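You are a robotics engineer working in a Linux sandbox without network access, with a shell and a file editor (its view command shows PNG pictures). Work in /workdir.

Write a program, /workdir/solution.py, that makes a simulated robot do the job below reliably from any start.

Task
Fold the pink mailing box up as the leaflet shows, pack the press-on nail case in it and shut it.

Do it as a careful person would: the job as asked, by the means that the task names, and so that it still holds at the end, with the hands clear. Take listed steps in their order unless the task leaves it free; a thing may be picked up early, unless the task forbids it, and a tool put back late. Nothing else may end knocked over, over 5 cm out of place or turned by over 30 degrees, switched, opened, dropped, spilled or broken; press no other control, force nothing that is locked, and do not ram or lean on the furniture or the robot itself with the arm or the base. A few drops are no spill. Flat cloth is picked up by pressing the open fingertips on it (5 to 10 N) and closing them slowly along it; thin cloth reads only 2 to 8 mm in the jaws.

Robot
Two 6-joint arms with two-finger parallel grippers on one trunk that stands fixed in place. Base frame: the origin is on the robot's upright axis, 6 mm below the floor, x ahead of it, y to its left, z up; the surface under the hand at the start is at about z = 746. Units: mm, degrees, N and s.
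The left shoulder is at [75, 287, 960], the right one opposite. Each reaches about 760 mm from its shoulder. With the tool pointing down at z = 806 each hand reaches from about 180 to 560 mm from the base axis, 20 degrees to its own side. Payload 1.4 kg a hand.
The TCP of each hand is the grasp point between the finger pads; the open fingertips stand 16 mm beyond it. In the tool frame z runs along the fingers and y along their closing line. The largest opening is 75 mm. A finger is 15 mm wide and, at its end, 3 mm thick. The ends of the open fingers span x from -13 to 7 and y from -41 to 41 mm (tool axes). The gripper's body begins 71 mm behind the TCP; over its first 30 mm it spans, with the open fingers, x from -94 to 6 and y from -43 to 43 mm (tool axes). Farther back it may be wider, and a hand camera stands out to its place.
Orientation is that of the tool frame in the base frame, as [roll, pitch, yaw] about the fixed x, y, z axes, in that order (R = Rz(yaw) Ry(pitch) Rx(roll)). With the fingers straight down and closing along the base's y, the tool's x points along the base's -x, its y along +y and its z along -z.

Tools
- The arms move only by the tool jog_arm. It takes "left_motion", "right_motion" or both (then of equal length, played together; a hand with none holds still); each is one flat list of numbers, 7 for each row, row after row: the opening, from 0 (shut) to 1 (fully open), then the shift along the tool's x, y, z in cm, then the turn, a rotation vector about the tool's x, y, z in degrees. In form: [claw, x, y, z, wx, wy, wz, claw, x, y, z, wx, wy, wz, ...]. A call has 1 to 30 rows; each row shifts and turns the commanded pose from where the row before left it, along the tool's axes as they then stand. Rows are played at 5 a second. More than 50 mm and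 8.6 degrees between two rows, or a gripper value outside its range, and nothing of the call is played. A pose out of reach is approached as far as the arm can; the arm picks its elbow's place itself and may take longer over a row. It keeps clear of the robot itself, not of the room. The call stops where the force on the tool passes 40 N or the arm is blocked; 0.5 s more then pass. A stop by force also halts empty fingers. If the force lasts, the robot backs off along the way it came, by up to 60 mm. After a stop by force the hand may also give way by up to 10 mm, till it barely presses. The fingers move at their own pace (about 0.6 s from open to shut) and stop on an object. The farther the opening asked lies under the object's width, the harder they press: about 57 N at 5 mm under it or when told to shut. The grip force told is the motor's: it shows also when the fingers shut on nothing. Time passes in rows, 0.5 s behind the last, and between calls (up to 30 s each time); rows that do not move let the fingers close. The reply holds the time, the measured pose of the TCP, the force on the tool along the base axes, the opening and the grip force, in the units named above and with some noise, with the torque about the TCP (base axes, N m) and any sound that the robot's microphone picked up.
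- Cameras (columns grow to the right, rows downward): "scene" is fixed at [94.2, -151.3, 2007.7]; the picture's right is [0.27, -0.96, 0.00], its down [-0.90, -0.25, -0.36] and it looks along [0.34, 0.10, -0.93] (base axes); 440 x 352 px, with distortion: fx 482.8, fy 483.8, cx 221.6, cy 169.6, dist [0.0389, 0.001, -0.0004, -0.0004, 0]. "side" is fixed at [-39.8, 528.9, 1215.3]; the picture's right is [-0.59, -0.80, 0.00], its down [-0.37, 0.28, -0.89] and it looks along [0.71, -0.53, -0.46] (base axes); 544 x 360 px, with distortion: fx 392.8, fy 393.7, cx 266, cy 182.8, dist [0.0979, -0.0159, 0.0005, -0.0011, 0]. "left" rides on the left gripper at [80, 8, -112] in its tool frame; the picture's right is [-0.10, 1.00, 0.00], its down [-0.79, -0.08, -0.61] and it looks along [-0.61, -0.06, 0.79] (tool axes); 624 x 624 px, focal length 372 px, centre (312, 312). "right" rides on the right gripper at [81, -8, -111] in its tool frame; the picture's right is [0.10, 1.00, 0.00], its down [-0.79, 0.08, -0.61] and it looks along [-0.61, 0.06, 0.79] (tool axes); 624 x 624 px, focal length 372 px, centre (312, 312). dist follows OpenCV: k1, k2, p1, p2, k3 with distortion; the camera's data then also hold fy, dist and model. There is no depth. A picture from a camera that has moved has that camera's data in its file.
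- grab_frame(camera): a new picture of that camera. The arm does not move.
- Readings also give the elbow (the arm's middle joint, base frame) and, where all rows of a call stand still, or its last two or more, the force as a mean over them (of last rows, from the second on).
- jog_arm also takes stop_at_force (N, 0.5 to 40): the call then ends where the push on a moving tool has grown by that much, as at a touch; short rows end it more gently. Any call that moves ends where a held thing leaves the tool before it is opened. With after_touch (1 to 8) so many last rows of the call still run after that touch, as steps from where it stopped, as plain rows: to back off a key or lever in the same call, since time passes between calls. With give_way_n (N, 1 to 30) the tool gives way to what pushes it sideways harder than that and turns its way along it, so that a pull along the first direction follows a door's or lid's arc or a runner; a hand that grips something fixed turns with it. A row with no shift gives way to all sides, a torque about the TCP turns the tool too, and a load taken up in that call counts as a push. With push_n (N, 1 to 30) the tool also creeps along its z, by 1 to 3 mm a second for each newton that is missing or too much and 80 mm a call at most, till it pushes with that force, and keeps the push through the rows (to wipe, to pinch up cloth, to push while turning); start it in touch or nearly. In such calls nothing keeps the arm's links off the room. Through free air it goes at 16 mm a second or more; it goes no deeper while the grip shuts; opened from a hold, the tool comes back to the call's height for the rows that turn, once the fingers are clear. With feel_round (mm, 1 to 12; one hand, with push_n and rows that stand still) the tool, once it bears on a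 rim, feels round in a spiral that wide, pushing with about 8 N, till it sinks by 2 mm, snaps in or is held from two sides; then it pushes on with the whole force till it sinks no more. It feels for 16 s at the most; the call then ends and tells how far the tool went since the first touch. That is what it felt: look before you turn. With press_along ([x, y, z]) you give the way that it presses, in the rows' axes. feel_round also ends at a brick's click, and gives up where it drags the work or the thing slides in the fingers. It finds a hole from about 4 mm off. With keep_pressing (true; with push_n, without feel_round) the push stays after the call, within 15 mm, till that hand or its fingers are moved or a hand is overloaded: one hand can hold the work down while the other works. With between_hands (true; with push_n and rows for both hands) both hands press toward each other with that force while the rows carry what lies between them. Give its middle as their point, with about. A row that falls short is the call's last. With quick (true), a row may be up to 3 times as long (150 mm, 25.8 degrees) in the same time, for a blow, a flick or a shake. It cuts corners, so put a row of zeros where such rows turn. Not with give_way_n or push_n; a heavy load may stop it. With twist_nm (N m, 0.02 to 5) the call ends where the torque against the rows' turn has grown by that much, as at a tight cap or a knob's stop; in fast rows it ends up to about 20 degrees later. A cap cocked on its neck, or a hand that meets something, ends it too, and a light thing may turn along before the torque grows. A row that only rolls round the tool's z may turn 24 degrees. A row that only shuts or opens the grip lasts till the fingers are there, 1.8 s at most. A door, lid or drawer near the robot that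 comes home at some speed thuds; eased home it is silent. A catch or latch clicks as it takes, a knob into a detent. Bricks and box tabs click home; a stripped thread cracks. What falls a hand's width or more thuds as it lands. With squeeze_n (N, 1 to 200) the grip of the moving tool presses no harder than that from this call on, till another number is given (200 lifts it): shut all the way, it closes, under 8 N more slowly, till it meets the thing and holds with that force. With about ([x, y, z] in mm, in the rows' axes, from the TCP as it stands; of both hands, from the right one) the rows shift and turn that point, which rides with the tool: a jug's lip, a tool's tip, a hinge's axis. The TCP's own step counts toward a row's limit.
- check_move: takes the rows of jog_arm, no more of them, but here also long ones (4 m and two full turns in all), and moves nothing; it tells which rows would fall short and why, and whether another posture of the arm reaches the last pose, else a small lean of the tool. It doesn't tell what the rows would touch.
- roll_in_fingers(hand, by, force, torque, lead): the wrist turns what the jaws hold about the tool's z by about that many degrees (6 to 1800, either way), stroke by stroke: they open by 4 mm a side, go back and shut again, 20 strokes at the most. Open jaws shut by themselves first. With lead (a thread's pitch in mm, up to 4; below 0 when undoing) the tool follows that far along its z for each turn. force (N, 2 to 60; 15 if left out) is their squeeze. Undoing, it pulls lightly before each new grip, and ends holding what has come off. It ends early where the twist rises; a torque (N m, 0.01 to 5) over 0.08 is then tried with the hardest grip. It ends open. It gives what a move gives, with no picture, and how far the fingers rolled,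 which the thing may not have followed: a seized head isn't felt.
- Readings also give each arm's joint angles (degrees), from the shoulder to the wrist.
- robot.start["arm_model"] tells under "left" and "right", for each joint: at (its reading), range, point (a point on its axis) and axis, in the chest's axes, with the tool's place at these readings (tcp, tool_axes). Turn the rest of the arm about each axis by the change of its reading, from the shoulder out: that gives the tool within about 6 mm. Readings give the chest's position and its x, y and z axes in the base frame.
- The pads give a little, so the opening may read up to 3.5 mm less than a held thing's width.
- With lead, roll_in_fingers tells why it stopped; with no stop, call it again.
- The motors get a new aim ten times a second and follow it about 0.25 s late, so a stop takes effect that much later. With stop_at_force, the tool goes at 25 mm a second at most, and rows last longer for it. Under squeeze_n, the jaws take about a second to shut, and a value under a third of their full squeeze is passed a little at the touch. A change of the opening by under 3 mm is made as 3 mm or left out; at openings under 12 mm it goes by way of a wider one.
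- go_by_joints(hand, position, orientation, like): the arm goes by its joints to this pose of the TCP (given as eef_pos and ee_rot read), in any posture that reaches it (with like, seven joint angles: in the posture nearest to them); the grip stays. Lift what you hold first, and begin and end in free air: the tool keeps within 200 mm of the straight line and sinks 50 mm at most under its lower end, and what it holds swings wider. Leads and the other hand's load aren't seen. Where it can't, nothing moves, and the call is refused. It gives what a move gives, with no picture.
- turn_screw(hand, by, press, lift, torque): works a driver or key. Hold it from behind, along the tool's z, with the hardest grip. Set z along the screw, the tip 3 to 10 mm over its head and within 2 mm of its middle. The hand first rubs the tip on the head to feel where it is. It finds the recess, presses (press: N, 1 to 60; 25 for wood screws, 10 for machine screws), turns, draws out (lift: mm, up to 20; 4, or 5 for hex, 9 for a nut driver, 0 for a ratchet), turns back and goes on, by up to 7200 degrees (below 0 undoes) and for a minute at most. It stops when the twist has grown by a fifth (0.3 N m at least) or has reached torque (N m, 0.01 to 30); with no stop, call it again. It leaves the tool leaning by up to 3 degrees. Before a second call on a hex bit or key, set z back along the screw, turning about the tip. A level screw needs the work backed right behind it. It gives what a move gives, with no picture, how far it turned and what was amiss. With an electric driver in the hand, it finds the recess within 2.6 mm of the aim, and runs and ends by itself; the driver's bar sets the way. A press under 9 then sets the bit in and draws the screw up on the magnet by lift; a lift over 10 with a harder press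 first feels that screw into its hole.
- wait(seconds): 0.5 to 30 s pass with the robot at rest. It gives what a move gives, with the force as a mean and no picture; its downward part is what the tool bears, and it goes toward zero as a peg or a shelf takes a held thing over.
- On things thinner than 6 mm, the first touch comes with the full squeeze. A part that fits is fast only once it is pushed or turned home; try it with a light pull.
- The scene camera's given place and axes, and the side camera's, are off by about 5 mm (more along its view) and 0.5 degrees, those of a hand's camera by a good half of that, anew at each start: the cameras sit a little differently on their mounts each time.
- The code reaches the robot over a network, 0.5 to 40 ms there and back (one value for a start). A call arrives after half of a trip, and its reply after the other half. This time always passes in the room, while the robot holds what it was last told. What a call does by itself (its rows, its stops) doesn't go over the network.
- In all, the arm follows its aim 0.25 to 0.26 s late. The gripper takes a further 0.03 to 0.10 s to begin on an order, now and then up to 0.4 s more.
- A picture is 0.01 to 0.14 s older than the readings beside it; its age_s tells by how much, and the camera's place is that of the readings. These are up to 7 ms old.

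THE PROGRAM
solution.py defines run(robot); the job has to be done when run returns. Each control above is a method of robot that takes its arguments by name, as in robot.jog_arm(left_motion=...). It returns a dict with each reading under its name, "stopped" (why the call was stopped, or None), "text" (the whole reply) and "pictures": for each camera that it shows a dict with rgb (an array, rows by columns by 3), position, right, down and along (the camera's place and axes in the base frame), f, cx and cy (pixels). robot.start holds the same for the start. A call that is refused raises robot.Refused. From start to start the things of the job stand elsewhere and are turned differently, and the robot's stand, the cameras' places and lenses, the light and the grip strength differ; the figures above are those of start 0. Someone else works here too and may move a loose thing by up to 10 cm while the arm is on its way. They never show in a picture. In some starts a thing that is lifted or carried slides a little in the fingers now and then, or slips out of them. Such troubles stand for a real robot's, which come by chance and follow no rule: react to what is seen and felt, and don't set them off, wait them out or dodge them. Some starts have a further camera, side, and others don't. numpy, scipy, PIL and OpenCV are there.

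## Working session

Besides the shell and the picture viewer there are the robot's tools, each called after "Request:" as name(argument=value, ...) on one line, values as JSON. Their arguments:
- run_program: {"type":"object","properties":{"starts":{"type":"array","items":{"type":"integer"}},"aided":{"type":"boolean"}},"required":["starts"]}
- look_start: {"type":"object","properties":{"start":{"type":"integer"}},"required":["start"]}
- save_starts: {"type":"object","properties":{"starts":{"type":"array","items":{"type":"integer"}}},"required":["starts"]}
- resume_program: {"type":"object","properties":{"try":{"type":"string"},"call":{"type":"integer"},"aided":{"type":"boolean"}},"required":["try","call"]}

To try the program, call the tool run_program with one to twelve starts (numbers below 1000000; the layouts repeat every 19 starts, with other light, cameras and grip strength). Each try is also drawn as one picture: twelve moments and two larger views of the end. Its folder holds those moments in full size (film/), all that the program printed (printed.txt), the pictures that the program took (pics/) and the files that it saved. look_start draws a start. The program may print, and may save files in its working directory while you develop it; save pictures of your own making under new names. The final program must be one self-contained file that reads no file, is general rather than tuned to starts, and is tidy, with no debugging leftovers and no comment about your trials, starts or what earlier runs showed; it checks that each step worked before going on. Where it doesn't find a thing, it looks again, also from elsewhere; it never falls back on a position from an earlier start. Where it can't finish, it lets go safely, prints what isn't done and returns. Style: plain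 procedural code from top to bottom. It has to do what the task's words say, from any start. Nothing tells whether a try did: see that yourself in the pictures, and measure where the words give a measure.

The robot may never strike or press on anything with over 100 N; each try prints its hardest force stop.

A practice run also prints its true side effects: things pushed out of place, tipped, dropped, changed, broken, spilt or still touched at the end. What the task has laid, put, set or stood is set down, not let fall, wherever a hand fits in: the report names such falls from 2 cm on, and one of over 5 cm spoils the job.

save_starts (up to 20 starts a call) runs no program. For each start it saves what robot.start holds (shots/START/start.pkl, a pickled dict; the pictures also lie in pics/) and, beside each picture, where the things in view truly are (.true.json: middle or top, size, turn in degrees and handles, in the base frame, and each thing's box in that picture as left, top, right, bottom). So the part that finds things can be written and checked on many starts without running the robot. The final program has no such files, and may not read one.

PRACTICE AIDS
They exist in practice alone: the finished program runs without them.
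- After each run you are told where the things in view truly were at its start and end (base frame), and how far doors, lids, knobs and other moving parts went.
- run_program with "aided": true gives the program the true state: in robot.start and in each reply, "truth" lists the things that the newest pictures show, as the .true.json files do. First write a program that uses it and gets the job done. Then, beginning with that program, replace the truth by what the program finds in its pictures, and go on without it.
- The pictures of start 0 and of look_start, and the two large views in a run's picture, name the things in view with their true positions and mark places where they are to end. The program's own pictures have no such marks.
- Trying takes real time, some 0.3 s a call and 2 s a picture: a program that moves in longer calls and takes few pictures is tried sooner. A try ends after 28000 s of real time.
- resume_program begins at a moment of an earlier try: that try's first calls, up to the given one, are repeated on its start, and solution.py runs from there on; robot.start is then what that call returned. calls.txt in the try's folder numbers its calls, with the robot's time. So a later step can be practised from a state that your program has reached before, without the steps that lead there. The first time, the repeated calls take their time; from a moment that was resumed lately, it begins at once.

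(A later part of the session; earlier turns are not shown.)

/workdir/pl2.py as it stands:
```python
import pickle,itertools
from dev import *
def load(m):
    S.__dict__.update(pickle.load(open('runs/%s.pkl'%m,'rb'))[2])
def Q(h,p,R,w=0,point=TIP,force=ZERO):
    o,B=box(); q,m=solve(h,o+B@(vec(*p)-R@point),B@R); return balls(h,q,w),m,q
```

Request:
run_program(starts=[40,42,43,45,48,50,53,54])

```text
start 40: the program ran to its end; ended at 962 s after 469 calls; force stops 0; side effects: none; picture: runs/095_start40/film.png
truly, at the start (base frame, mm): pink mailing box middle [470.0, 251.0, 740.0], turned 53.0 degrees; press-on nail case middle [680.0, -36.0, 750.0], turned -99.0 degrees; pink mailing box inside top [469.0, 252.0, 742.0], turned 53.0 degrees; pink mailing box left back ear middle [333.0, 219.0, 740.0], turned to 0.0 degrees (shut 90.0, open 0.0); pink mailing box back wall middle [397.0, 305.0, 740.0], turned to -0.0 degrees (shut 90.0, open 0.0); pink mailing box left lid wing middle [268.0, 280.0, 740.0], turned to 0.0 degrees (shut 90.0, open 0.0); pink mailing box lid middle [329.0, 357.0, 740.0], turned to 0.0 degrees (shut 90.0, open 0.0); pink mailing box left side middle [405.0, 164.0, 740.0], turned to 0.0 degrees (shut 90.0, open 0.0); pink mailing box lid flap middle [264.0, 405.0, 740.0], turned to 0.0 degrees (shut 90.0, open 0.0); pink mailing box right back ear middle [462.0, 391.0, 740.0], turned to 0.0 degrees (shut 90.0, open 0.0); pink mailing box right lid wing middle [385.0, 437.0, 740.0], turned to 0.0 degrees (shut 90.0, open 0.0); pink mailing box right side middle [535.0, 337.0, 740.0], turned to 0.0 degrees (shut 90.0, open 0.0); pink mailing box left front ear middle [479.0, 109.0, 740.0], turned to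 -0.0 degrees (shut 90.0, open 0.0); pink mailing box front wall middle [543.0, 196.0, 740.0], turned to -0.0 degrees (shut 90.0, open 0.0); pink mailing box wall top middle [562.0, 182.0, 740.0], turned to -0.0 degrees (shut 90.0, open 0.0); pink mailing box inner wall middle [582.0, 167.0, 740.0], turned to 0.0 degrees (shut 90.0, open 0.0)
truly, at the end (base frame, mm): pink mailing box middle [430.0, 0.0, 740.0], turned 13.0 degrees; press-on nail case middle [436.0, 4.0, 753.0], turned -165.0 degrees; pink mailing box inside top [430.0, 2.0, 742.0], turned 13.0 degrees; pink mailing box left front ear middle [387.0, -78.0, 762.0], turned to 89.5 degrees (shut 90.0, open 0.0); pink mailing box wall top middle [445.0, -64.0, 784.0], turned to 87.5 degrees (shut 90.0, open 0.0); pink mailing box left back ear middle [355.0, 50.0, 762.0], turned to 89.3 degrees (shut 90.0, open 0.0); pink mailing box back wall middle [414.0, 68.0, 762.0], turned to 87.2 degrees (shut 90.0, open 0.0); pink mailing box front wall middle [446.0, -68.0, 762.0], turned to 89.3 degrees (shut 90.0, open 0.0); pink mailing box inner wall middle [444.0, -61.0, 763.0], turned to 91.5 degrees (shut 90.0, open 0.0); pink mailing box lid flap middle [443.0, -56.0, 764.0], turned to 85.7 degrees (shut 90.0, open 0.0); pink mailing box left side middle [346.0, -20.0, 762.0], turned to 89.3 degrees (shut 90.0, open 0.0); pink mailing box right back ear middle [476.0, 78.0, 762.0], turned to 89.4 degrees (shut 90.0, open 0.0); pink mailing box left lid wing middle [351.0, -13.0, 766.0], turned to 98.2 degrees (shut 90.0, open 0.0); pink mailing box lid middle [429.0, 7.0, 782.0], turned to 93.9 degrees (shut 90.0, open 0.0); pink mailing box right front ear middle [503.0, -51.0, 762.0], turned to 89.5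 degrees (shut 90.0, open 0.0); leaflet middle [640.0, 480.0, 872.0], turned -51.0 degrees
truly, parts that move: pink mailing box left back ear turns from 90 (shut) to 0 (open) degrees: 0 at the start, -13.2 to 172 on the way, 89.3 at the end; pink mailing box back wall turns from 90 (shut) to 0 (open) degrees: -0 at the start, -0.6 to 90.7 on the way, 87.2 at the end; pink mailing box left lid wing turns from 90 (shut) to 0 (open) degrees: 0 at the start, 0 to 172 on the way, 98.2 at the end; pink mailing box lid turns from 90 (shut) to 0 (open) degrees: 0 at the start, -0.2 to 93.9 on the way, 93.9 at the end; pink mailing box left side turns from 90 (shut) to 0 (open) degrees: 0 at the start, 0 to 140.8 on the way, 89.3 at the end; pink mailing box lid flap turns from 90 (shut) to 0 (open) degrees: 0 at the start, 0 to 132.2 on the way, 85.7 at the end; pink mailing box right back ear turns from 90 (shut) to 0 (open) degrees: 0 at the start, -5.9 to 172 on the way, 89.4 at the end; pink mailing box right lid wing turns from 90 (shut) to 0 (open) degrees: 0 at the start, 0 to 172 on the way, 93.5 at the end

start 42: the program ran to its end; ended at 971 s after 451 calls; force stops 0; side effects: none; picture: runs/095_start42/film.png
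truly, at the start (base frame, mm): pink mailing box middle [437.0, 188.0, 737.0], turned 89.0 degrees; press-on nail case middle [662.0, 37.0, 746.0], turned -99.0 degrees; pink mailing box inside top [435.0, 188.0, 738.0], turned 89.0 degrees; pink mailing box right back ear middle [348.0, 297.0, 737.0], turned to 0.0 degrees (shut 90.0, open 0.0); pink mailing box right side middle [438.0, 296.0, 737.0], turned to 0.0 degrees (shut 90.0, open 0.0); pink mailing box right lid wing middle [259.0, 289.0, 737.0], turned to 0.0 degrees (shut 90.0, open 0.0); pink mailing box back wall middle [346.0, 190.0, 737.0], turned to -0.0 degrees (shut 90.0, open 0.0); pink mailing box lid middle [260.0, 191.0, 737.0], turned to -0.0 degrees (shut 90.0, open 0.0); pink mailing box right front ear middle [531.0, 295.0, 737.0], turned to -0.0 degrees (shut 90.0, open 0.0); pink mailing box lid flap middle [179.0, 192.0, 737.0], turned to 0.0 degrees (shut 90.0, open 0.0); pink mailing box front wall middle [528.0, 187.0, 737.0], turned to -0.0 degrees (shut 90.0, open 0.0); pink mailing box left back ear middle [345.0, 82.0, 737.0], turned to 0.0 degrees (shut 90.0, open 0.0); pink mailing box left lid wing middle [256.0, 93.0, 737.0], turned to 0.0 degrees (shut 90.0, open 0.0); pink mailing box wall top middle [552.0, 186.0, 737.0], turned to -0.0 degrees (shut 90.0, open 0.0); pink mailing box left side middle [435.0, 80.0, 737.0], turned to 0.0 degrees (shut 90.0, open 0.0); pink mailing box inner wall middle [577.0, 186.0, 737.0], turned to 0.0 degrees (shut 90.0, open 0.0)
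truly, at the end (base frame, mm): pink mailing box middle [427.0, 49.0, 737.0], turned 15.0 degrees; press-on nail case middle [429.0, 51.0, 749.0], turned -165.0 degrees; pink mailing box inside top [427.0, 51.0, 738.0], turned 15.0 degrees; pink mailing box lid flap middle [361.0, 289.0, 752.0], turned to 59.9 degrees (shut 90.0, open 0.0); pink mailing box left lid wing middle [303.0, 201.0, 753.0], turned to 98.1 degrees (shut 90.0, open 0.0); pink mailing box lid middle [380.0, 219.0, 737.0], turned to -0.0 degrees (shut 90.0, open 0.0); pink mailing box right lid wing middle [459.0, 244.0, 753.0], turned to 89.1 degrees (shut 90.0, open 0.0); pink mailing box left back ear middle [350.0, 95.0, 759.0], turned to 92.7 degrees (shut 90.0, open 0.0); pink mailing box back wall middle [403.0, 137.0, 737.0], turned to 0.0 degrees (shut 90.0, open 0.0); pink mailing box right back ear middle [470.0, 128.0, 759.0], turned to 92.2 degrees (shut 90.0, open 0.0); pink mailing box left side middle [343.0, 26.0, 758.0], turned to 89.0 degrees (shut 90.0, open 0.0); pink mailing box left front ear middle [387.0, -30.0, 759.0], turned to 89.5 degrees (shut 90.0, open 0.0); pink mailing box wall top middle [444.0, -14.0, 780.0], turned to 89.1 degrees (shut 90.0, open 0.0); pink mailing box right side middle [511.0, 72.0, 758.0], turned to 89.1 degrees (shut 90.0, open 0.0); pink mailing box front wall middle [445.0, -18.0, 758.0], turned to 89.3 degrees (shut 90.0, open 0.0); leaflet middle [608.0, 502.0, 868.0], turned -45.0 degrees
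truly, parts that move: pink mailing box right back ear turns from 90 (shut) to 0 (open) degrees: 0 at the start, -20.7 to 172 on the way, 92.2 at the end; pink mailing box right side turns from 90 (shut) to 0 (open) degrees: 0 at the start, 0 to 143.3 on the way, 89.1 at the end; pink mailing box right lid wing turns from 90 (shut) to 0 (open) degrees: 0 at the start, 0 to 172 on the way, 89.1 at the end; pink mailing box back wall turns from 90 (shut) to 0 (open) degrees: -0 at the start, -0.5 to 0.3 on the way, 0 at the end; pink mailing box lid turns from 90 (shut) to 0 (open) degrees: -0 at the start, -0 to 0.3 on the way, -0 at the end; pink mailing box right front ear turns from 90 (shut) to 0 (open) degrees: -0 at the start, -20.6 to 172 on the way, 89.5 at the end; pink mailing box lid flap turns from 90 (shut) to 0 (open) degrees: 0 at the start, 0 to 115.5 on the way, 59.9 at the end; pink mailing box front wall turns from 90 (shut) to 0 (open) degrees: -0 at the start, -0.1 to 91.8 on the way, 89.3 at the end
Trouble with packing the case: it does not look done
Trouble with packing the case: the case is not where it was
Trouble with packing the case: the case is not where it was
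Trouble with packing the case: the case is not where it was
Trouble with packing the case: the case is not where it was
Trouble with packing the case: the case is not where it was
Not done: packing the case, raising the lid, shutting the lid

start 43: the program ran to its end; ended at 1008 s after 470 calls; force stops 0; side effects: none; picture: runs/095_start43/film.png
truly, at the start (base frame, mm): pink mailing box middle [499.0, -32.0, 750.0], turned 17.0 degrees; press-on nail case middle [598.0, -318.0, 759.0], turned 46.0 degrees; pink mailing box inside top [499.0, -31.0, 751.0], turned 17.0 degrees; pink mailing box left lid wing middle [353.0, 111.0, 750.0], turned to 0.0 degrees (shut 90.0, open 0.0); pink mailing box left back ear middle [370.0, 23.0, 750.0], turned to 0.0 degrees (shut 90.0, open 0.0); pink mailing box lid middle [448.0, 136.0, 750.0], turned to 0.0 degrees (shut 90.0, open 0.0); pink mailing box back wall middle [473.0, 55.0, 750.0], turned to -0.0 degrees (shut 90.0, open 0.0); pink mailing box left side middle [396.0, -64.0, 750.0], turned to 0.0 degrees (shut 90.0, open 0.0); pink mailing box lid flap middle [424.0, 214.0, 750.0], turned to 0.0 degrees (shut 90.0, open 0.0); pink mailing box right lid wing middle [541.0, 168.0, 750.0], turned to 0.0 degrees (shut 90.0, open 0.0); pink mailing box right back ear middle [576.0, 85.0, 750.0], turned to 0.0 degrees (shut 90.0, open 0.0); pink mailing box left front ear middle [423.0, -152.0, 750.0], turned to -0.0 degrees (shut 90.0, open 0.0); pink mailing box front wall middle [525.0, -119.0, 750.0], turned to -0.0 degrees (shut 90.0, open 0.0); pink mailing box right side middle [603.0, -1.0, 750.0], turned to 0.0 degrees (shut 90.0, open 0.0); pink mailing box wall top middle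 [533.0, -143.0, 750.0], turned to -0.0 degrees (shut 90.0, open 0.0); pink mailing box inner wall middle [540.0, -166.0, 750.0], turned to 0.0 degrees (shut 90.0, open 0.0)
truly, at the end (base frame, mm): pink mailing box middle [416.0, -24.0, 750.0], turned 15.0 degrees; press-on nail case middle [410.0, -17.0, 762.0], turned 17.0 degrees; pink mailing box inside top [416.0, -22.0, 751.0], turned 15.0 degrees; pink mailing box left front ear middle [376.0, -103.0, 771.0], turned to 89.5 degrees (shut 90.0, open 0.0); pink mailing box wall top middle [433.0, -87.0, 793.0], turned to 89.8 degrees (shut 90.0, open 0.0); pink mailing box front wall middle [434.0, -91.0, 771.0], turned to 89.3 degrees (shut 90.0, open 0.0); pink mailing box inner wall middle [432.0, -84.0, 772.0], turned to 89.2 degrees (shut 90.0, open 0.0); pink mailing box lid flap middle [431.0, -79.0, 771.0], turned to 84.7 degrees (shut 90.0, open 0.0); pink mailing box left side middle [332.0, -46.0, 771.0], turned to 89.5 degrees (shut 90.0, open 0.0); pink mailing box left lid wing middle [338.0, -40.0, 774.0], turned to 98.0 degrees (shut 90.0, open 0.0); pink mailing box back wall middle [398.0, 44.0, 771.0], turned to 87.3 degrees (shut 90.0, open 0.0); pink mailing box left back ear middle [339.0, 24.0, 771.0], turned to 89.3 degrees (shut 90.0, open 0.0); pink mailing box lid middle [414.0, -17.0, 790.0], turned to 94.8 degrees (shut 90.0, open 0.0); pink mailing box right back ear middle [459.0, 56.0, 771.0], turned to 89.3 degrees (shut 90.0, open 0.0); pink mailing box right front ear middle [491.0, -72.0, 771.0], turned to 89.5 degrees (shut 90.0, open 0.0); pink mailing box right lid wing middle [492.0, 2.0, 774.0], turned to 97.0 degrees (shut 90.0, open 0.0)
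truly, parts that move: pink mailing box left lid wing turns from 90 (shut) to 0 (open) degrees: 0 at the start, 0 to 172 on the way, 98 at the end; pink mailing box left back ear turns from 90 (shut) to 0 (open) degrees: 0 at the start, -12.1 to 172 on the way, 89.3 at the end; pink mailing box lid turns from 90 (shut) to 0 (open) degrees: 0 at the start, -0.1 to 94.8 on the way, 94.8 at the end; pink mailing box back wall turns from 90 (shut) to 0 (open) degrees: -0 at the start, -0.5 to 90.7 on the way, 87.3 at the end; pink mailing box left side turns from 90 (shut) to 0 (open) degrees: 0 at the start, 0 to 139.9 on the way, 89.5 at the end; pink mailing box lid flap turns from 90 (shut) to 0 (open) degrees: 0 at the start, 0 to 133.4 on the way, 84.7 at the end; pink mailing box right lid wing turns from 90 (shut) to 0 (open) degrees: 0 at the start, 0 to 172 on the way, 97 at the end; pink mailing box right back ear turns from 90 (shut) to 0 (open) degrees: 0 at the start, -8.8 to 172 on the way, 89.3 at the end

start 45: the program ran to its end; ended at 1106 s after 507 calls; force stops 1, the hardest at 40 N; side effects: none; picture: runs/095_start45/film.png
truly, at the start (base frame, mm): pink mailing box middle [517.0, 9.0, 734.0], turned 48.0 degrees; press-on nail case middle [643.0, -288.0, 744.0], turned -94.0 degrees; pink mailing box inside top [515.0, 11.0, 736.0], turned 48.0 degrees; pink mailing box left lid wing middle [318.0, 56.0, 734.0], turned to 0.0 degrees (shut 90.0, open 0.0); pink mailing box lid middle [386.0, 127.0, 734.0], turned to 0.0 degrees (shut 90.0, open 0.0); pink mailing box lid flap middle [325.0, 182.0, 734.0], turned to 0.0 degrees (shut 90.0, open 0.0); pink mailing box left back ear middle [377.0, -10.0, 734.0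], turned to 0.0 degrees (shut 90.0, open 0.0); pink mailing box back wall middle [449.0, 70.0, 734.0], turned to -0.0 degrees (shut 90.0, open 0.0); pink mailing box right lid wing middle [449.0, 202.0, 734.0], turned to 0.0 degrees (shut 90.0, open 0.0); pink mailing box right back ear middle [522.0, 150.0, 734.0], turned to 0.0 degrees (shut 90.0, open 0.0); pink mailing box left side middle [444.0, -71.0, 734.0], turned to 0.0 degrees (shut 90.0, open 0.0); pink mailing box right side middle [589.0, 90.0, 734.0], turned to 0.0 degrees (shut 90.0, open 0.0); pink mailing box left front ear middle [513.0, -133.0, 734.0], turned to -0.0 degrees (shut 90.0, open 0.0); pink mailing box front wall middle [584.0, -51.0, 734.0], turned to -0.0 degrees (shut 90.0, open 0.0); pink mailing box wall top middle [602.0, -68.0, 734.0], turned to -0.0 degrees (shut 90.0, open 0.0); pink mailing box right front ear middle [658.0, 28.0, 734.0], turned to -0.0 degrees (shut 90.0, open 0.0)
truly, at the end (base frame, mm): pink mailing box middle [436.0, -20.0, 734.0], turned 15.0 degrees; press-on nail case middle [434.0, -18.0, 747.0], turned 11.0 degrees; pink mailing box inside top [436.0, -19.0, 736.0], turned 15.0 degrees; pink mailing box left front ear middle [396.0, -100.0, 756.0], turned to 89.5 degrees (shut 90.0, open 0.0); pink mailing box wall top middle [454.0, -84.0, 778.0], turned to 87.3 degrees (shut 90.0, open 0.0); pink mailing box left side middle [352.0, -44.0, 756.0], turned to 89.1 degrees (shut 90.0, open 0.0); pink mailing box front wall middle [455.0, -87.0, 756.0], turned to 89.3 degrees (shut 90.0, open 0.0); pink mailing box left lid wing middle [358.0, -37.0, 761.0], turned to 97.4 degrees (shut 90.0, open 0.0); pink mailing box inner wall middle [453.0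, -80.0, 757.0], turned to 91.7 degrees (shut 90.0, open 0.0); pink mailing box lid flap middle [451.0, -76.0, 759.0], turned to 86.2 degrees (shut 90.0, open 0.0); pink mailing box back wall middle [417.0, 47.0, 756.0], turned to 87.1 degrees (shut 90.0, open 0.0); pink mailing box left back ear middle [358.0, 26.0, 756.0], turned to 89.3 degrees (shut 90.0, open 0.0); pink mailing box lid middle [434.0, -14.0, 777.0], turned to 93.2 degrees (shut 90.0, open 0.0); pink mailing box right back ear middle [479.0, 60.0, 756.0], turned to 89.3 degrees (shut 90.0, open 0.0); pink mailing box right front ear middle [511.0, -68.0, 756.0], turned to 89.5 degrees (shut 90.0, open 0.0); pink mailing box right lid wing middle [512.0, 5.0, 761.0], turned to 97.1 degrees (shut 90.0, open 0.0)
truly, parts that move: pink mailing box left lid wing turns from 90 (shut) to 0 (open) degrees: 0 at the start, 0 to 172 on the way, 97.4 at the end; pink mailing box lid turns from 90 (shut) to 0 (open) degrees: 0 at the start, -1 to 93.3 on the way, 93.2 at the end; pink mailing box lid flap turns from 90 (shut) to 0 (open) degrees: 0 at the start, 0 to 133.9 on the way, 86.2 at the end; pink mailing box left back ear turns from 90 (shut) to 0 (open) degrees: 0 at the start, -13.9 to 172 on the way, 89.3 at the end; pink mailing box back wall turns from 90 (shut) to 0 (open) degrees: -0 at the start, -1.7 to 90.7 on the way, 87.1 at the end; pink mailing box right lid wing turns from 90 (shut) to 0 (open) degrees: 0 at the start, 0 to 172 on the way, 97.1 at the end; pink mailing box right back ear turns from 90 (shut) to 0 (open) degrees: 0 at the start, -8.3 to 172 on the way, 89.3 at the end; pink mailing box left side turns from 90 (shut) to 0 (open) degrees: 0 at the start, 0 to 141.1 on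 the way, 89.1 at the end
Trouble with the left hand's survey: right hand, stopped in row 5 (right hand): the force on the tool passed its limit at 40 N (the readings are from after the stop); the commanded pose is now the measured one
Trouble with the back ears: it does not look done

start 48: the program ran to its end; ended at 1023 s after 483 calls; force stops 1, the hardest at 40 N; side effects: none; picture: runs/095_start48/film.png
truly, at the start (base frame, mm): pink mailing box middle [484.0, -33.0, 749.0], turned 30.0 degrees; press-on nail case middle [634.0, -296.0, 759.0], turned -87.0 degrees; pink mailing box inside top [483.0, -32.0, 751.0], turned 30.0 degrees; pink mailing box left lid wing middle [309.0, 72.0, 749.0], turned to 0.0 degrees (shut 90.0, open 0.0); pink mailing box left back ear middle [345.0, -10.0, 749.0], turned to 0.0 degrees (shut 90.0, open 0.0); pink mailing box lid middle [395.0, 119.0, 749.0], turned to 0.0 degrees (shut 90.0, open 0.0); pink mailing box lid flap middle [354.0, 189.0, 749.0], turned to 0.0 degrees (shut 90.0, open 0.0); pink mailing box back wall middle [438.0, 45.0, 749.0], turned to -0.0 degrees (shut 90.0, open 0.0); pink mailing box left side middle [390.0, -88.0, 749.0], turned to 0.0 degrees (shut 90.0, open 0.0); pink mailing box right lid wing middle [478.0, 171.0, 749.0], turned to 0.0 degrees (shut 90.0, open 0.0); pink mailing box right back ear middle [531.0, 99.0, 749.0], turned to 0.0 degrees (shut 90.0, open 0.0); pink mailing box left front ear middle [437.0, -168.0, 749.0], turned to -0.0 degrees (shut 90.0, open 0.0); pink mailing box right side middle [577.0, 21.0, 749.0], turned to 0.0 degrees (shut 90.0, open 0.0); pink mailing box front wall middle [530.0, -112.0, 749.0], turned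 to -0.0 degrees (shut 90.0, open 0.0); pink mailing box wall top middle [542.0, -133.0, 749.0], turned to -0.0 degrees (shut 90.0, open 0.0); pink mailing box inner wall middle [555.0, -154.0, 749.0], turned to 0.0 degrees (shut 90.0, open 0.0)
truly, at the end (base frame, mm): pink mailing box middle [426.0, -24.0, 749.0], turned 16.0 degrees; press-on nail case middle [423.0, -18.0, 762.0], turned 16.0 degrees; pink mailing box inside top [425.0, -23.0, 751.0], turned 16.0 degrees; pink mailing box left front ear middle [387.0, -104.0, 771.0], turned to 89.5 degrees (shut 90.0, open 0.0); pink mailing box wall top middle [444.0, -88.0, 792.0], turned to 87.7 degrees (shut 90.0, open 0.0); pink mailing box front wall middle [445.0, -91.0, 771.0], turned to 89.3 degrees (shut 90.0, open 0.0); pink mailing box left side middle [342.0, -48.0, 771.0], turned to 89.2 degrees (shut 90.0, open 0.0); pink mailing box inner wall middle [443.0, -84.0, 771.0], turned to 91.3 degrees (shut 90.0, open 0.0); pink mailing box lid flap middle [442.0, -80.0, 773.0], turned to 85.9 degrees (shut 90.0, open 0.0); pink mailing box left lid wing middle [348.0, -42.0, 775.0], turned to 98.0 degrees (shut 90.0, open 0.0); pink mailing box back wall middle [406.0, 43.0, 771.0], turned to 87.2 degrees (shut 90.0, open 0.0); pink mailing box left back ear middle [347.0, 22.0, 771.0], turned to 89.3 degrees (shut 90.0, open 0.0); pink mailing box lid middle [424.0, -17.0, 791.0], turned to 93.6 degrees (shut 90.0, open 0.0); pink mailing box right back ear middle [467.0, 56.0, 771.0], turned to 89.8 degrees (shut 90.0, open 0.0); pink mailing box right front ear middle [502.0, -71.0, 771.0], turned to 89.5 degrees (shut 90.0, open 0.0); teal towel middle [537.0, 539.0, 776.0], its own corners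 [[451.0, 636.0, 748.0], [554.0, 536.0, 748.0], [669.0, 521.0, 748.0], [484.0, 580.0, 812.0]], 17% lying open
truly, parts that move: pink mailing box left lid wing turns from 90 (shut) to 0 (open) degrees: 0 at the start, 0 to 172 on the way, 98 at the end; pink mailing box left back ear turns from 90 (shut) to 0 (open) degrees: 0 at the start, -16.2 to 172 on the way, 89.3 at the end; pink mailing box lid turns from 90 (shut) to 0 (open) degrees: 0 at the start, 0 to 93.6 on the way, 93.6 at the end; pink mailing box lid flap turns from 90 (shut) to 0 (open) degrees: 0 at the start, 0 to 137.1 on the way, 85.9 at the end; pink mailing box back wall turns from 90 (shut) to 0 (open) degrees: -0 at the start, -0.5 to 90.9 on the way, 87.2 at the end; pink mailing box left side turns from 90 (shut) to 0 (open) degrees: 0 at the start, 0 to 141.9 on the way, 89.2 at the end; pink mailing box right lid wing turns from 90 (shut) to 0 (open) degrees: 0 at the start, 0 to 172 on the way, 90.3 at the end; pink mailing box right back ear turns from 90 (shut) to 0 (open) degrees: 0 at the start, -9.5 to 172 on the way, 89.8 at the end
Trouble with the right side: left hand, stopped in row 1 (left hand): the force on the tool passed its limit at 40 N (the readings are from after the stop); the commanded pose is now the measured one

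start 50: the program ran to its end; ended at 937 s after 452 calls; force stops 0; side effects: none; picture: runs/095_start50/film.png
truly, at the start (base frame, mm): pink mailing box middle [442.0, 228.0, 742.0], turned 76.0 degrees; press-on nail case middle [663.0, -12.0, 752.0], turned -56.0 degrees; pink mailing box inside top [440.0, 229.0, 744.0], turned 76.0 degrees; pink mailing box back wall middle [354.0, 250.0, 742.0], turned to -0.0 degrees (shut 90.0, open 0.0); pink mailing box lid middle [270.0, 270.0, 742.0], turned to 0.0 degrees (shut 90.0, open 0.0); pink mailing box left lid wing middle [245.0, 175.0, 742.0], turned to 0.0 degrees (shut 90.0, open 0.0); pink mailing box left back ear middle [329.0, 145.0, 742.0], turned to 0.0 degrees (shut 90.0, open 0.0); pink mailing box right lid wing middle [291.0, 366.0, 742.0], turned to 0.0 degrees (shut 90.0, open 0.0); pink mailing box lid flap middle [192.0, 289.0, 742.0], turned to 0.0 degrees (shut 90.0, open 0.0); pink mailing box right back ear middle [380.0, 354.0, 742.0], turned to 0.0 degrees (shut 90.0, open 0.0); pink mailing box left side middle [416.0, 123.0, 742.0], turned to 0.0 degrees (shut 90.0, open 0.0); pink mailing box right side middle [467.0, 333.0, 742.0], turned to 0.0 degrees (shut 90.0, open 0.0); pink mailing box front wall middle [530.0, 207.0, 742.0], turned to -0.0 degrees (shut 90.0, open 0.0); pink mailing box left front ear middle [507.0, 101.0, 742.0], turned to -0.0 degrees (shut 90.0, open 0.0); pink mailing box wall top middle [554.0, 201.0, 742.0], turned to -0.0 degrees (shut 90.0, open 0.0); pink mailing box right front ear middle [557.0, 311.0, 742.0], turned to -0.0 degrees (shut 90.0, open 0.0)
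truly, at the end (base frame, mm): pink mailing box middle [435.0, -6.0, 742.0], turned 13.0 degrees; press-on nail case middle [428.0, 1.0, 755.0], turned 15.0 degrees; pink mailing box inside top [435.0, -5.0, 744.0], turned 13.0 degrees; pink mailing box left front ear middle [392.0, -84.0, 764.0], turned to 89.5 degrees (shut 90.0, open 0.0); pink mailing box wall top middle [450.0, -71.0, 786.0], turned to 79.6 degrees (shut 90.0, open 0.0); pink mailing box left back ear middle [359.0, 44.0, 764.0], turned to 89.5 degrees (shut 90.0, open 0.0); pink mailing box back wall middle [419.0, 62.0, 764.0], turned to 87.1 degrees (shut 90.0, open 0.0); pink mailing box front wall middle [451.0, -74.0, 764.0], turned to 89.4 degrees (shut 90.0, open 0.0); pink mailing box inner wall middle [449.0, -67.0, 765.0], turned to 99.3 degrees (shut 90.0, open 0.0); pink mailing box lid flap middle [448.0, -63.0, 767.0], turned to 86.3 degrees (shut 90.0, open 0.0); pink mailing box left side middle [350.0, -26.0, 764.0], turned to 89.2 degrees (shut 90.0, open 0.0); pink mailing box left lid wing middle [356.0, -20.0, 769.0], turned to 97.8 degrees (shut 90.0, open 0.0); pink mailing box right back ear middle [481.0, 72.0, 764.0], turned to 89.5 degrees (shut 90.0, open 0.0); leaflet middle [594.0, 493.0, 874.0], turned -55.0 degrees; pink mailing box lid middle [433.0, 0.0, 785.0], turned to 93.2 degrees (shut 90.0, open 0.0); pink mailing box right front ear middle [508.0, -57.0, 764.0], turned to 89.5 degrees (shut 90.0, open 0.0)
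truly, parts that move: pink mailing box back wall turns from 90 (shut) to 0 (open) degrees: -0 at the start, -0.6 to 90.7 on the way, 87.1 at the end; pink mailing box lid turns from 90 (shut) to 0 (open) degrees: 0 at the start, -0.1 to 93.2 on the way, 93.2 at the end; pink mailing box left lid wing turns from 90 (shut) to 0 (open) degrees: 0 at the start, 0 to 172 on the way, 97.8 at the end; pink mailing box left back ear turns from 90 (shut) to 0 (open) degrees: 0 at the start, -10.4 to 172 on the way, 89.5 at the end; pink mailing box right lid wing turns from 90 (shut) to 0 (open) degrees: 0 at the start, 0 to 172 on the way, 97.8 at the end; pink mailing box lid flap turns from 90 (shut) to 0 (open) degrees: 0 at the start, 0 to 136 on the way, 86.3 at the end; pink mailing box right back ear turns from 90 (shut) to 0 (open) degrees: 0 at the start, -6.4 to 172 on the way, 89.5 at the end; pink mailing box left side turns from 90 (shut) to 0 (open) degrees: 0 at the start, 0 to 139.4 on the way, 89.2 at the end

start 53: the program ran to its end; ended at 1075 s after 518 calls; force stops 0; side effects: none; picture: runs/095_start53/film.png
truly, at the start (base frame, mm): pink mailing box middle [448.0, 145.0, 751.0], turned 174.0 degrees; press-on nail case middle [606.0, -134.0, 760.0], turned 26.0 degrees; pink mailing box inside top [448.0, 144.0, 752.0], turned 174.0 degrees; pink mailing box right side middle [341.0, 156.0, 751.0], turned to 0.0 degrees (shut 90.0, open 0.0); pink mailing box right front ear middle [350.0, 248.0, 751.0], turned to -0.0 degrees (shut 90.0, open 0.0); pink mailing box right back ear middle [332.0, 66.0, 751.0], turned to 0.0 degrees (shut 90.0, open 0.0); pink mailing box front wall middle [457.0, 236.0, 751.0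], turned to -0.0 degrees (shut 90.0, open 0.0); pink mailing box wall top middle [460.0, 261.0, 751.0], turned to -0.0 degrees (shut 90.0, open 0.0); pink mailing box inner wall middle [462.0, 285.0, 751.0], turned to 0.0 degrees (shut 90.0, open 0.0); pink mailing box back wall middle [439.0, 55.0, 751.0], turned to -0.0 degrees (shut 90.0, open 0.0); pink mailing box right lid wing middle [333.0, -23.0, 751.0], turned to 0.0 degrees (shut 90.0, open 0.0); pink mailing box left side middle [556.0, 135.0, 751.0], turned to 0.0 degrees (shut 90.0, open 0.0); pink mailing box left front ear middle [565.0, 227.0, 751.0], turned to -0.0 degrees (shut 90.0, open 0.0); pink mailing box lid middle [431.0, -30.0, 751.0], turned to 0.0 degrees (shut 90.0, open 0.0); pink mailing box left back ear middle [547.0, 45.0, 751.0], turned to 0.0 degrees (shut 90.0, open 0.0); pink mailing box left lid wing middle [528.0, -42.0, 751.0], turned to 0.0 degrees (shut 90.0, open 0.0)
truly, at the end (base frame, mm): pink mailing box middle [430.0, -13.0, 751.0], turned 18.0 degrees; press-on nail case middle [431.0, -6.0, 763.0], turned 18.0 degrees; pink mailing box inside top [429.0, -11.0, 752.0], turned 18.0 degrees; pink mailing box left front ear middle [394.0, -94.0, 772.0], turned to 89.5 degrees (shut 90.0, open 0.0); pink mailing box wall top middle [451.0, -76.0, 794.0], turned to 86.9 degrees (shut 90.0, open 0.0); pink mailing box left side middle [348.0, -40.0, 772.0], turned to 89.4 degrees (shut 90.0, open 0.0); pink mailing box front wall middle [452.0, -79.0, 772.0], turned to 89.3 degrees (shut 90.0, open 0.0); pink mailing box back wall middle [408.0, 54.0, 772.0], turned to 87.2 degrees (shut 90.0, open 0.0); pink mailing box left lid wing middle [353.0, -34.0, 776.0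], turned to 97.6 degrees (shut 90.0, open 0.0); pink mailing box inner wall middle [449.0, -72.0, 773.0], turned to 92.2 degrees (shut 90.0, open 0.0); pink mailing box lid flap middle [448.0, -68.0, 773.0], turned to 85.3 degrees (shut 90.0, open 0.0); pink mailing box left back ear middle [350.0, 30.0, 772.0], turned to 89.3 degrees (shut 90.0, open 0.0); pink mailing box right back ear middle [468.0, 69.0, 772.0], turned to 89.3 degrees (shut 90.0, open 0.0); pink mailing box lid middle [428.0, -6.0, 792.0], turned to 94.3 degrees (shut 90.0, open 0.0); leaflet middle [639.0, 425.0, 882.0], turned -44.0 degrees; pink mailing box right front ear middle [507.0, -57.0, 772.0], turned to 89.5 degrees (shut 90.0, open 0.0)
truly, parts that move: pink mailing box right side turns from 90 (shut) to 0 (open) degrees: 0 at the start, 0 to 136.9 on the way, 89.4 at the end; pink mailing box right front ear turns from 90 (shut) to 0 (open) degrees: -0 at the start, -5.4 to 172 on the way, 89.5 at the end; pink mailing box right back ear turns from 90 (shut) to 0 (open) degrees: 0 at the start, -5.4 to 172 on the way, 89.3 at the end; pink mailing box front wall turns from 90 (shut) to 0 (open) degrees: -0 at the start, -0.1 to 90.9 on the way, 89.3 at the end; pink mailing box wall top turns from 90 (shut) to 0 (open) degrees: -0 at the start, -1 to 90.8 on the way, 86.9 at the end; pink mailing box inner wall turns from 90 (shut) to 0 (open) degrees: 0 at the start, -0.1 to 121.8 on the way, 92.2 at the end; pink mailing box back wall turns from 90 (shut) to 0 (open) degrees: -0 at the start, -0.6 to 90.7 on the way, 87.2 at the end; pink mailing box right lid wing turns from 90 (shut) to 0 (open) degrees: 0 at the start, 0 to 172 on the way, 96.8 at the end

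start 54: the program ran to its end; ended at 986 s after 483 calls; force stops 1, the hardest at 40 N; side effects: none; picture: runs/095_start54/film.png
truly, at the start (base frame, mm): pink mailing box middle [347.0, 76.0, 744.0], turned 40.0 degrees; press-on nail case middle [381.0, -203.0, 754.0], turned 118.0 degrees; pink mailing box inside top [346.0, 77.0, 746.0], turned 40.0 degrees; pink mailing box left front ear middle [325.0, -65.0, 744.0], turned to -0.0 degrees (shut 90.0, open 0.0); pink mailing box inner wall middle [438.0, -31.0, 744.0], turned to 0.0 degrees (shut 90.0, open 0.0); pink mailing box wall top middle [422.0, -12.0, 744.0], turned to -0.0 degrees (shut 90.0, open 0.0); pink mailing box back wall middle [288.0, 145.0, 744.0], turned to -0.0 degrees (shut 90.0, open 0.0); pink mailing box front wall middle [406.0, 7.0, 744.0], turned to -0.0 degrees (shut 90.0, open 0.0); pink mailing box lid middle [233.0, 210.0, 744.0], turned to 0.0 degrees (shut 90.0, open 0.0); pink mailing box left side middle [265.0, 6.0, 744.0], turned to 0.0 degrees (shut 90.0, open 0.0); pink mailing box right back ear middle [371.0, 214.0, 744.0], turned to 0.0 degrees (shut 90.0, open 0.0); pink mailing box right lid wing middle [306.0, 276.0, 744.0], turned to 0.0 degrees (shut 90.0, open 0.0); pink mailing box left back ear middle [206.0, 74.0, 744.0], turned to 0.0 degrees (shut 90.0, open 0.0); pink mailing box right side middle [429.0, 146.0, 744.0], turned to 0.0 degrees (shut 90.0, open 0.0); pink mailing box left lid wing middle [156.0, 148.0, 744.0], turned to 0.0 degrees (shut 90.0, open 0.0); pink mailing box lid flap middle [180.0, 272.0, 744.0], turned to 0.0 degrees (shut 90.0, open 0.0)
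truly, at the end (base frame, mm): pink mailing box middle [431.0, -20.0, 744.0], turned 16.0 degrees; press-on nail case middle [432.0, -12.0, 757.0], turned -166.0 degrees; pink mailing box inside top [430.0, -18.0, 746.0], turned 16.0 degrees; pink mailing box left front ear middle [392.0, -100.0, 766.0], turned to 89.5 degrees (shut 90.0, open 0.0); pink mailing box wall top middle [449.0, -83.0, 787.0], turned to 87.9 degrees (shut 90.0, open 0.0); pink mailing box front wall middle [450.0, -87.0, 766.0], turned to 89.3 degrees (shut 90.0, open 0.0); pink mailing box left side middle [347.0, -43.0, 766.0], turned to 89.4 degrees (shut 90.0, open 0.0); pink mailing box inner wall middle [448.0, -80.0, 766.0], turned to 91.1 degrees (shut 90.0, open 0.0); pink mailing box left lid wing middle [353.0, -37.0, 770.0], turned to 97.7 degrees (shut 90.0, open 0.0); pink mailing box lid flap middle [447.0, -75.0, 767.0], turned to 85.4 degrees (shut 90.0, open 0.0); pink mailing box back wall middle [412.0, 48.0, 766.0], turned to 87.2 degrees (shut 90.0, open 0.0); pink mailing box left back ear middle [353.0, 27.0, 766.0], turned to 89.4 degrees (shut 90.0, open 0.0); pink mailing box right back ear middle [473.0, 61.0, 766.0], turned to 89.4 degrees (shut 90.0, open 0.0); pink mailing box lid middle [429.0, -13.0, 786.0], turned to 94.1 degrees (shut 90.0, open 0.0); pink mailing box right front ear middle [506.0, -67.0, 766.0], turned to 89.5 degrees (shut 90.0, open 0.0); leaflet middle [668.0, 216.0, 875.0], turned -60.0 degrees
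truly, parts that move: pink mailing box left front ear turns from 90 (shut) to 0 (open) degrees: -0 at the start, -7 to 172 on the way, 89.5 at the end; pink mailing box inner wall turns from 90 (shut) to 0 (open) degrees: 0 at the start, 0 to 124.5 on the way, 91.1 at the end; pink mailing box wall top turns from 90 (shut) to 0 (open) degrees: -0 at the start, -0.5 to 91.5 on the way, 87.9 at the end; pink mailing box back wall turns from 90 (shut) to 0 (open) degrees: -0 at the start, -0.8 to 90.7 on the way, 87.2 at the end; pink mailing box front wall turns from 90 (shut) to 0 (open) degrees: -0 at the start, -0.2 to 90.9 on the way, 89.3 at the end; pink mailing box lid turns from 90 (shut) to 0 (open) degrees: 0 at the start, -0.2 to 94.1 on the way, 94.1 at the end; pink mailing box left side turns from 90 (shut) to 0 (open) degrees: 0 at the start, 0 to 137.3 on the way, 89.4 at the end; pink mailing box right back ear turns from 90 (shut) to 0 (open) degrees: 0 at the start, -6.6 to 172 on the way, 89.4 at the end
Trouble with the left hand's survey: left hand, stopped in row 4 (left hand): the force on the tool passed its limit at 40 N (the readings are from after the stop); the commanded pose is now the measured one
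```

```bash
cd /workdir && ls runs/095_start42/pics | grep png | tail -22 | tr '\n' ' '; for d in runs/09[34]_start*; do echo -n "${d#runs/} "; grep -h "^  done the front wall\|^  done raising\|^  done shutting" $d/dev.txt | grep -o " top=[0-9]*" | tr -d '\n'; echo -n " | "; done; python3 -c "
import cv2,numpy as np,glob
F=sorted(glob.glob('runs/095_start42/pics/*.png')); sc=[f for f in F if 'scene' in f]
i=F.index(sc[-1]); print(sc[-1],F[i+1])
cv2.imwrite('tmp/a.png',np.hstack([cv2.resize(cv2.imread(sc[-1]),(750,600),interpolation=cv2.INTER_CUBIC),cv2.resize(cv2.imread(F[i+1])[::-1,::-1],(600,600))]))"
```

```text
451_right.png 453_right.png 456_scene.png 458_left.png 460_scene.png 462_right.png 464_right.png 467_scene.png 469_left.png 471_scene.png 473_right.png 475_right.png 478_scene.png 480_left.png 482_scene.png 484_right.png 486_right.png 489_scene.png 491_left.png 493_scene.png 495_right.png 497_right.png 093_start10  top=93 top=84 top=84 | 093_start11  | 093_start12  top=90 top=88 top=88 | 093_start13  top=92 top=89 top=89 | 093_start14  top=92 top=90 top=90 | 093_start17  top=88 top=85 top=85 | 093_start34  top=92 top=89 top=89 | 093_start35  top=89 top=86 top=86 | 093_start37  | 093_start9  top=88 | 094_start19  top=91 top=88 top=86 | 094_start20  top=89 top=87 top=87 | 094_start22  top=89 top=87 top=87 | 094_start25  top=88 top=86 top=84 | 094_start27  top=90 top=88 top=88 | 094_start28  top=88 top=86 top=86 | 094_start30  top=88 top=86 top=86 | 094_start37  top=89 top=87 top=86 | runs/095_start42/pics/493_scene.png runs/095_start42/pics/495_right.png
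```

View /workdir/tmp/a.png

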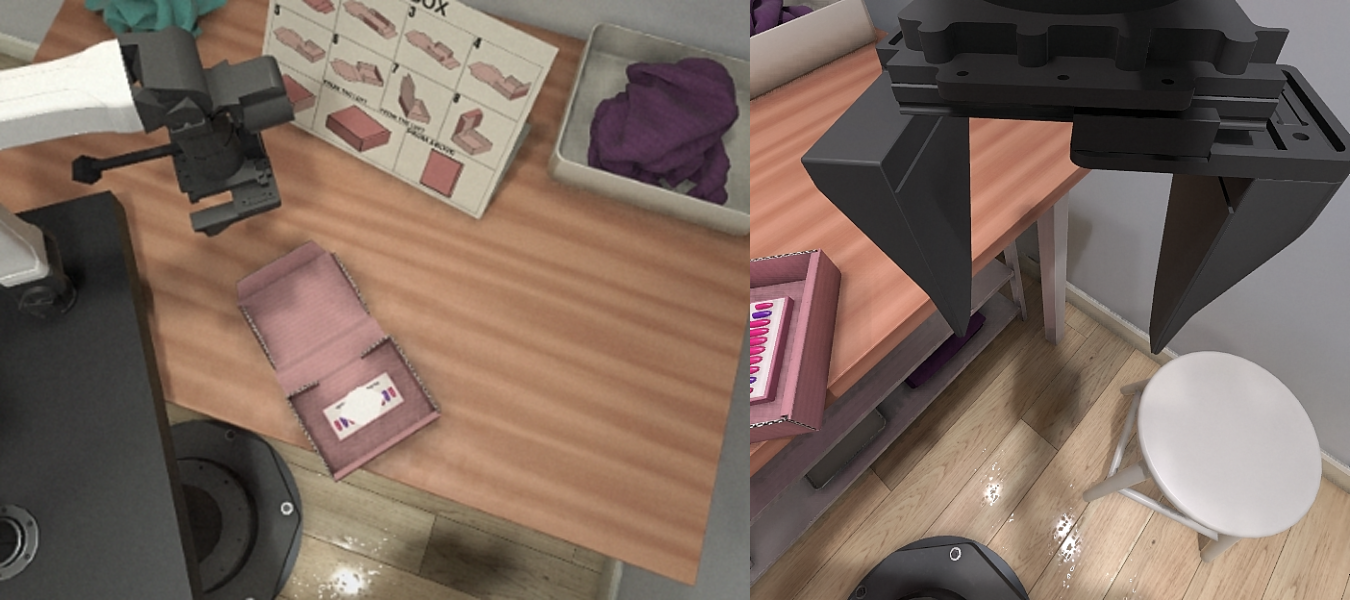

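```bash
cd /workdir && head -c 700 runs/095_start42/pics/493_scene.json; echo; head -30 t8.py | cut -c1-200; ls shots | wc -l
```

```text
{"position": [397.3, -103.3, 1854.3], "right": [0.9602, -0.2792, 0.0], "down": [-0.2668, -0.9174, -0.2953], "along": [0.0825, 0.2836, -0.9554], "f": 440.2, "cx": 221.6, "cy": 169.6, "fy": 441.1, "dist": [0.0389, 0.001, -0.0004, -0.0004, 0], "model": "radial", "age_s": 0.031}
from pl2 import *
load('045_start9/pinch')
for bx in ((410,55,15),):
 S.x[BOX][[0,1,3]]=bx
 for X,fan in ((-48,20),(-48,28),(-40,34)):
  H=Q(RIGHT,(X,-65,10),lean(-90,0,fan,1),12)
  print(bx,X,fan,H[1].round(),H[2].round())
  for yaw in (-110,-120,-130):
    for tilt in (-22,-30):
        pt=vec(-16,0,5); b,m,q=Q(LEFT,(68,-63.5,50),stick(yaw,tilt),0,pt)
        cs=[]
        for F in (0,7,14,21,28):
            S.queue=[]; S.q[LEFT]=q; queue(LEFT,q,vec(0,0,-F),pt); cs.append(clearance(balls(LEFT,S.queue[0][0],0),H[0]))
        D=norm(b[0][:,None]-H[0][0])-b[1][:,None]-H[0][1]
        print(' ',yaw,tilt,'m%.0f'%m,np.round(cs),np.unravel_index(D.argmin(),D.shape))
39
```

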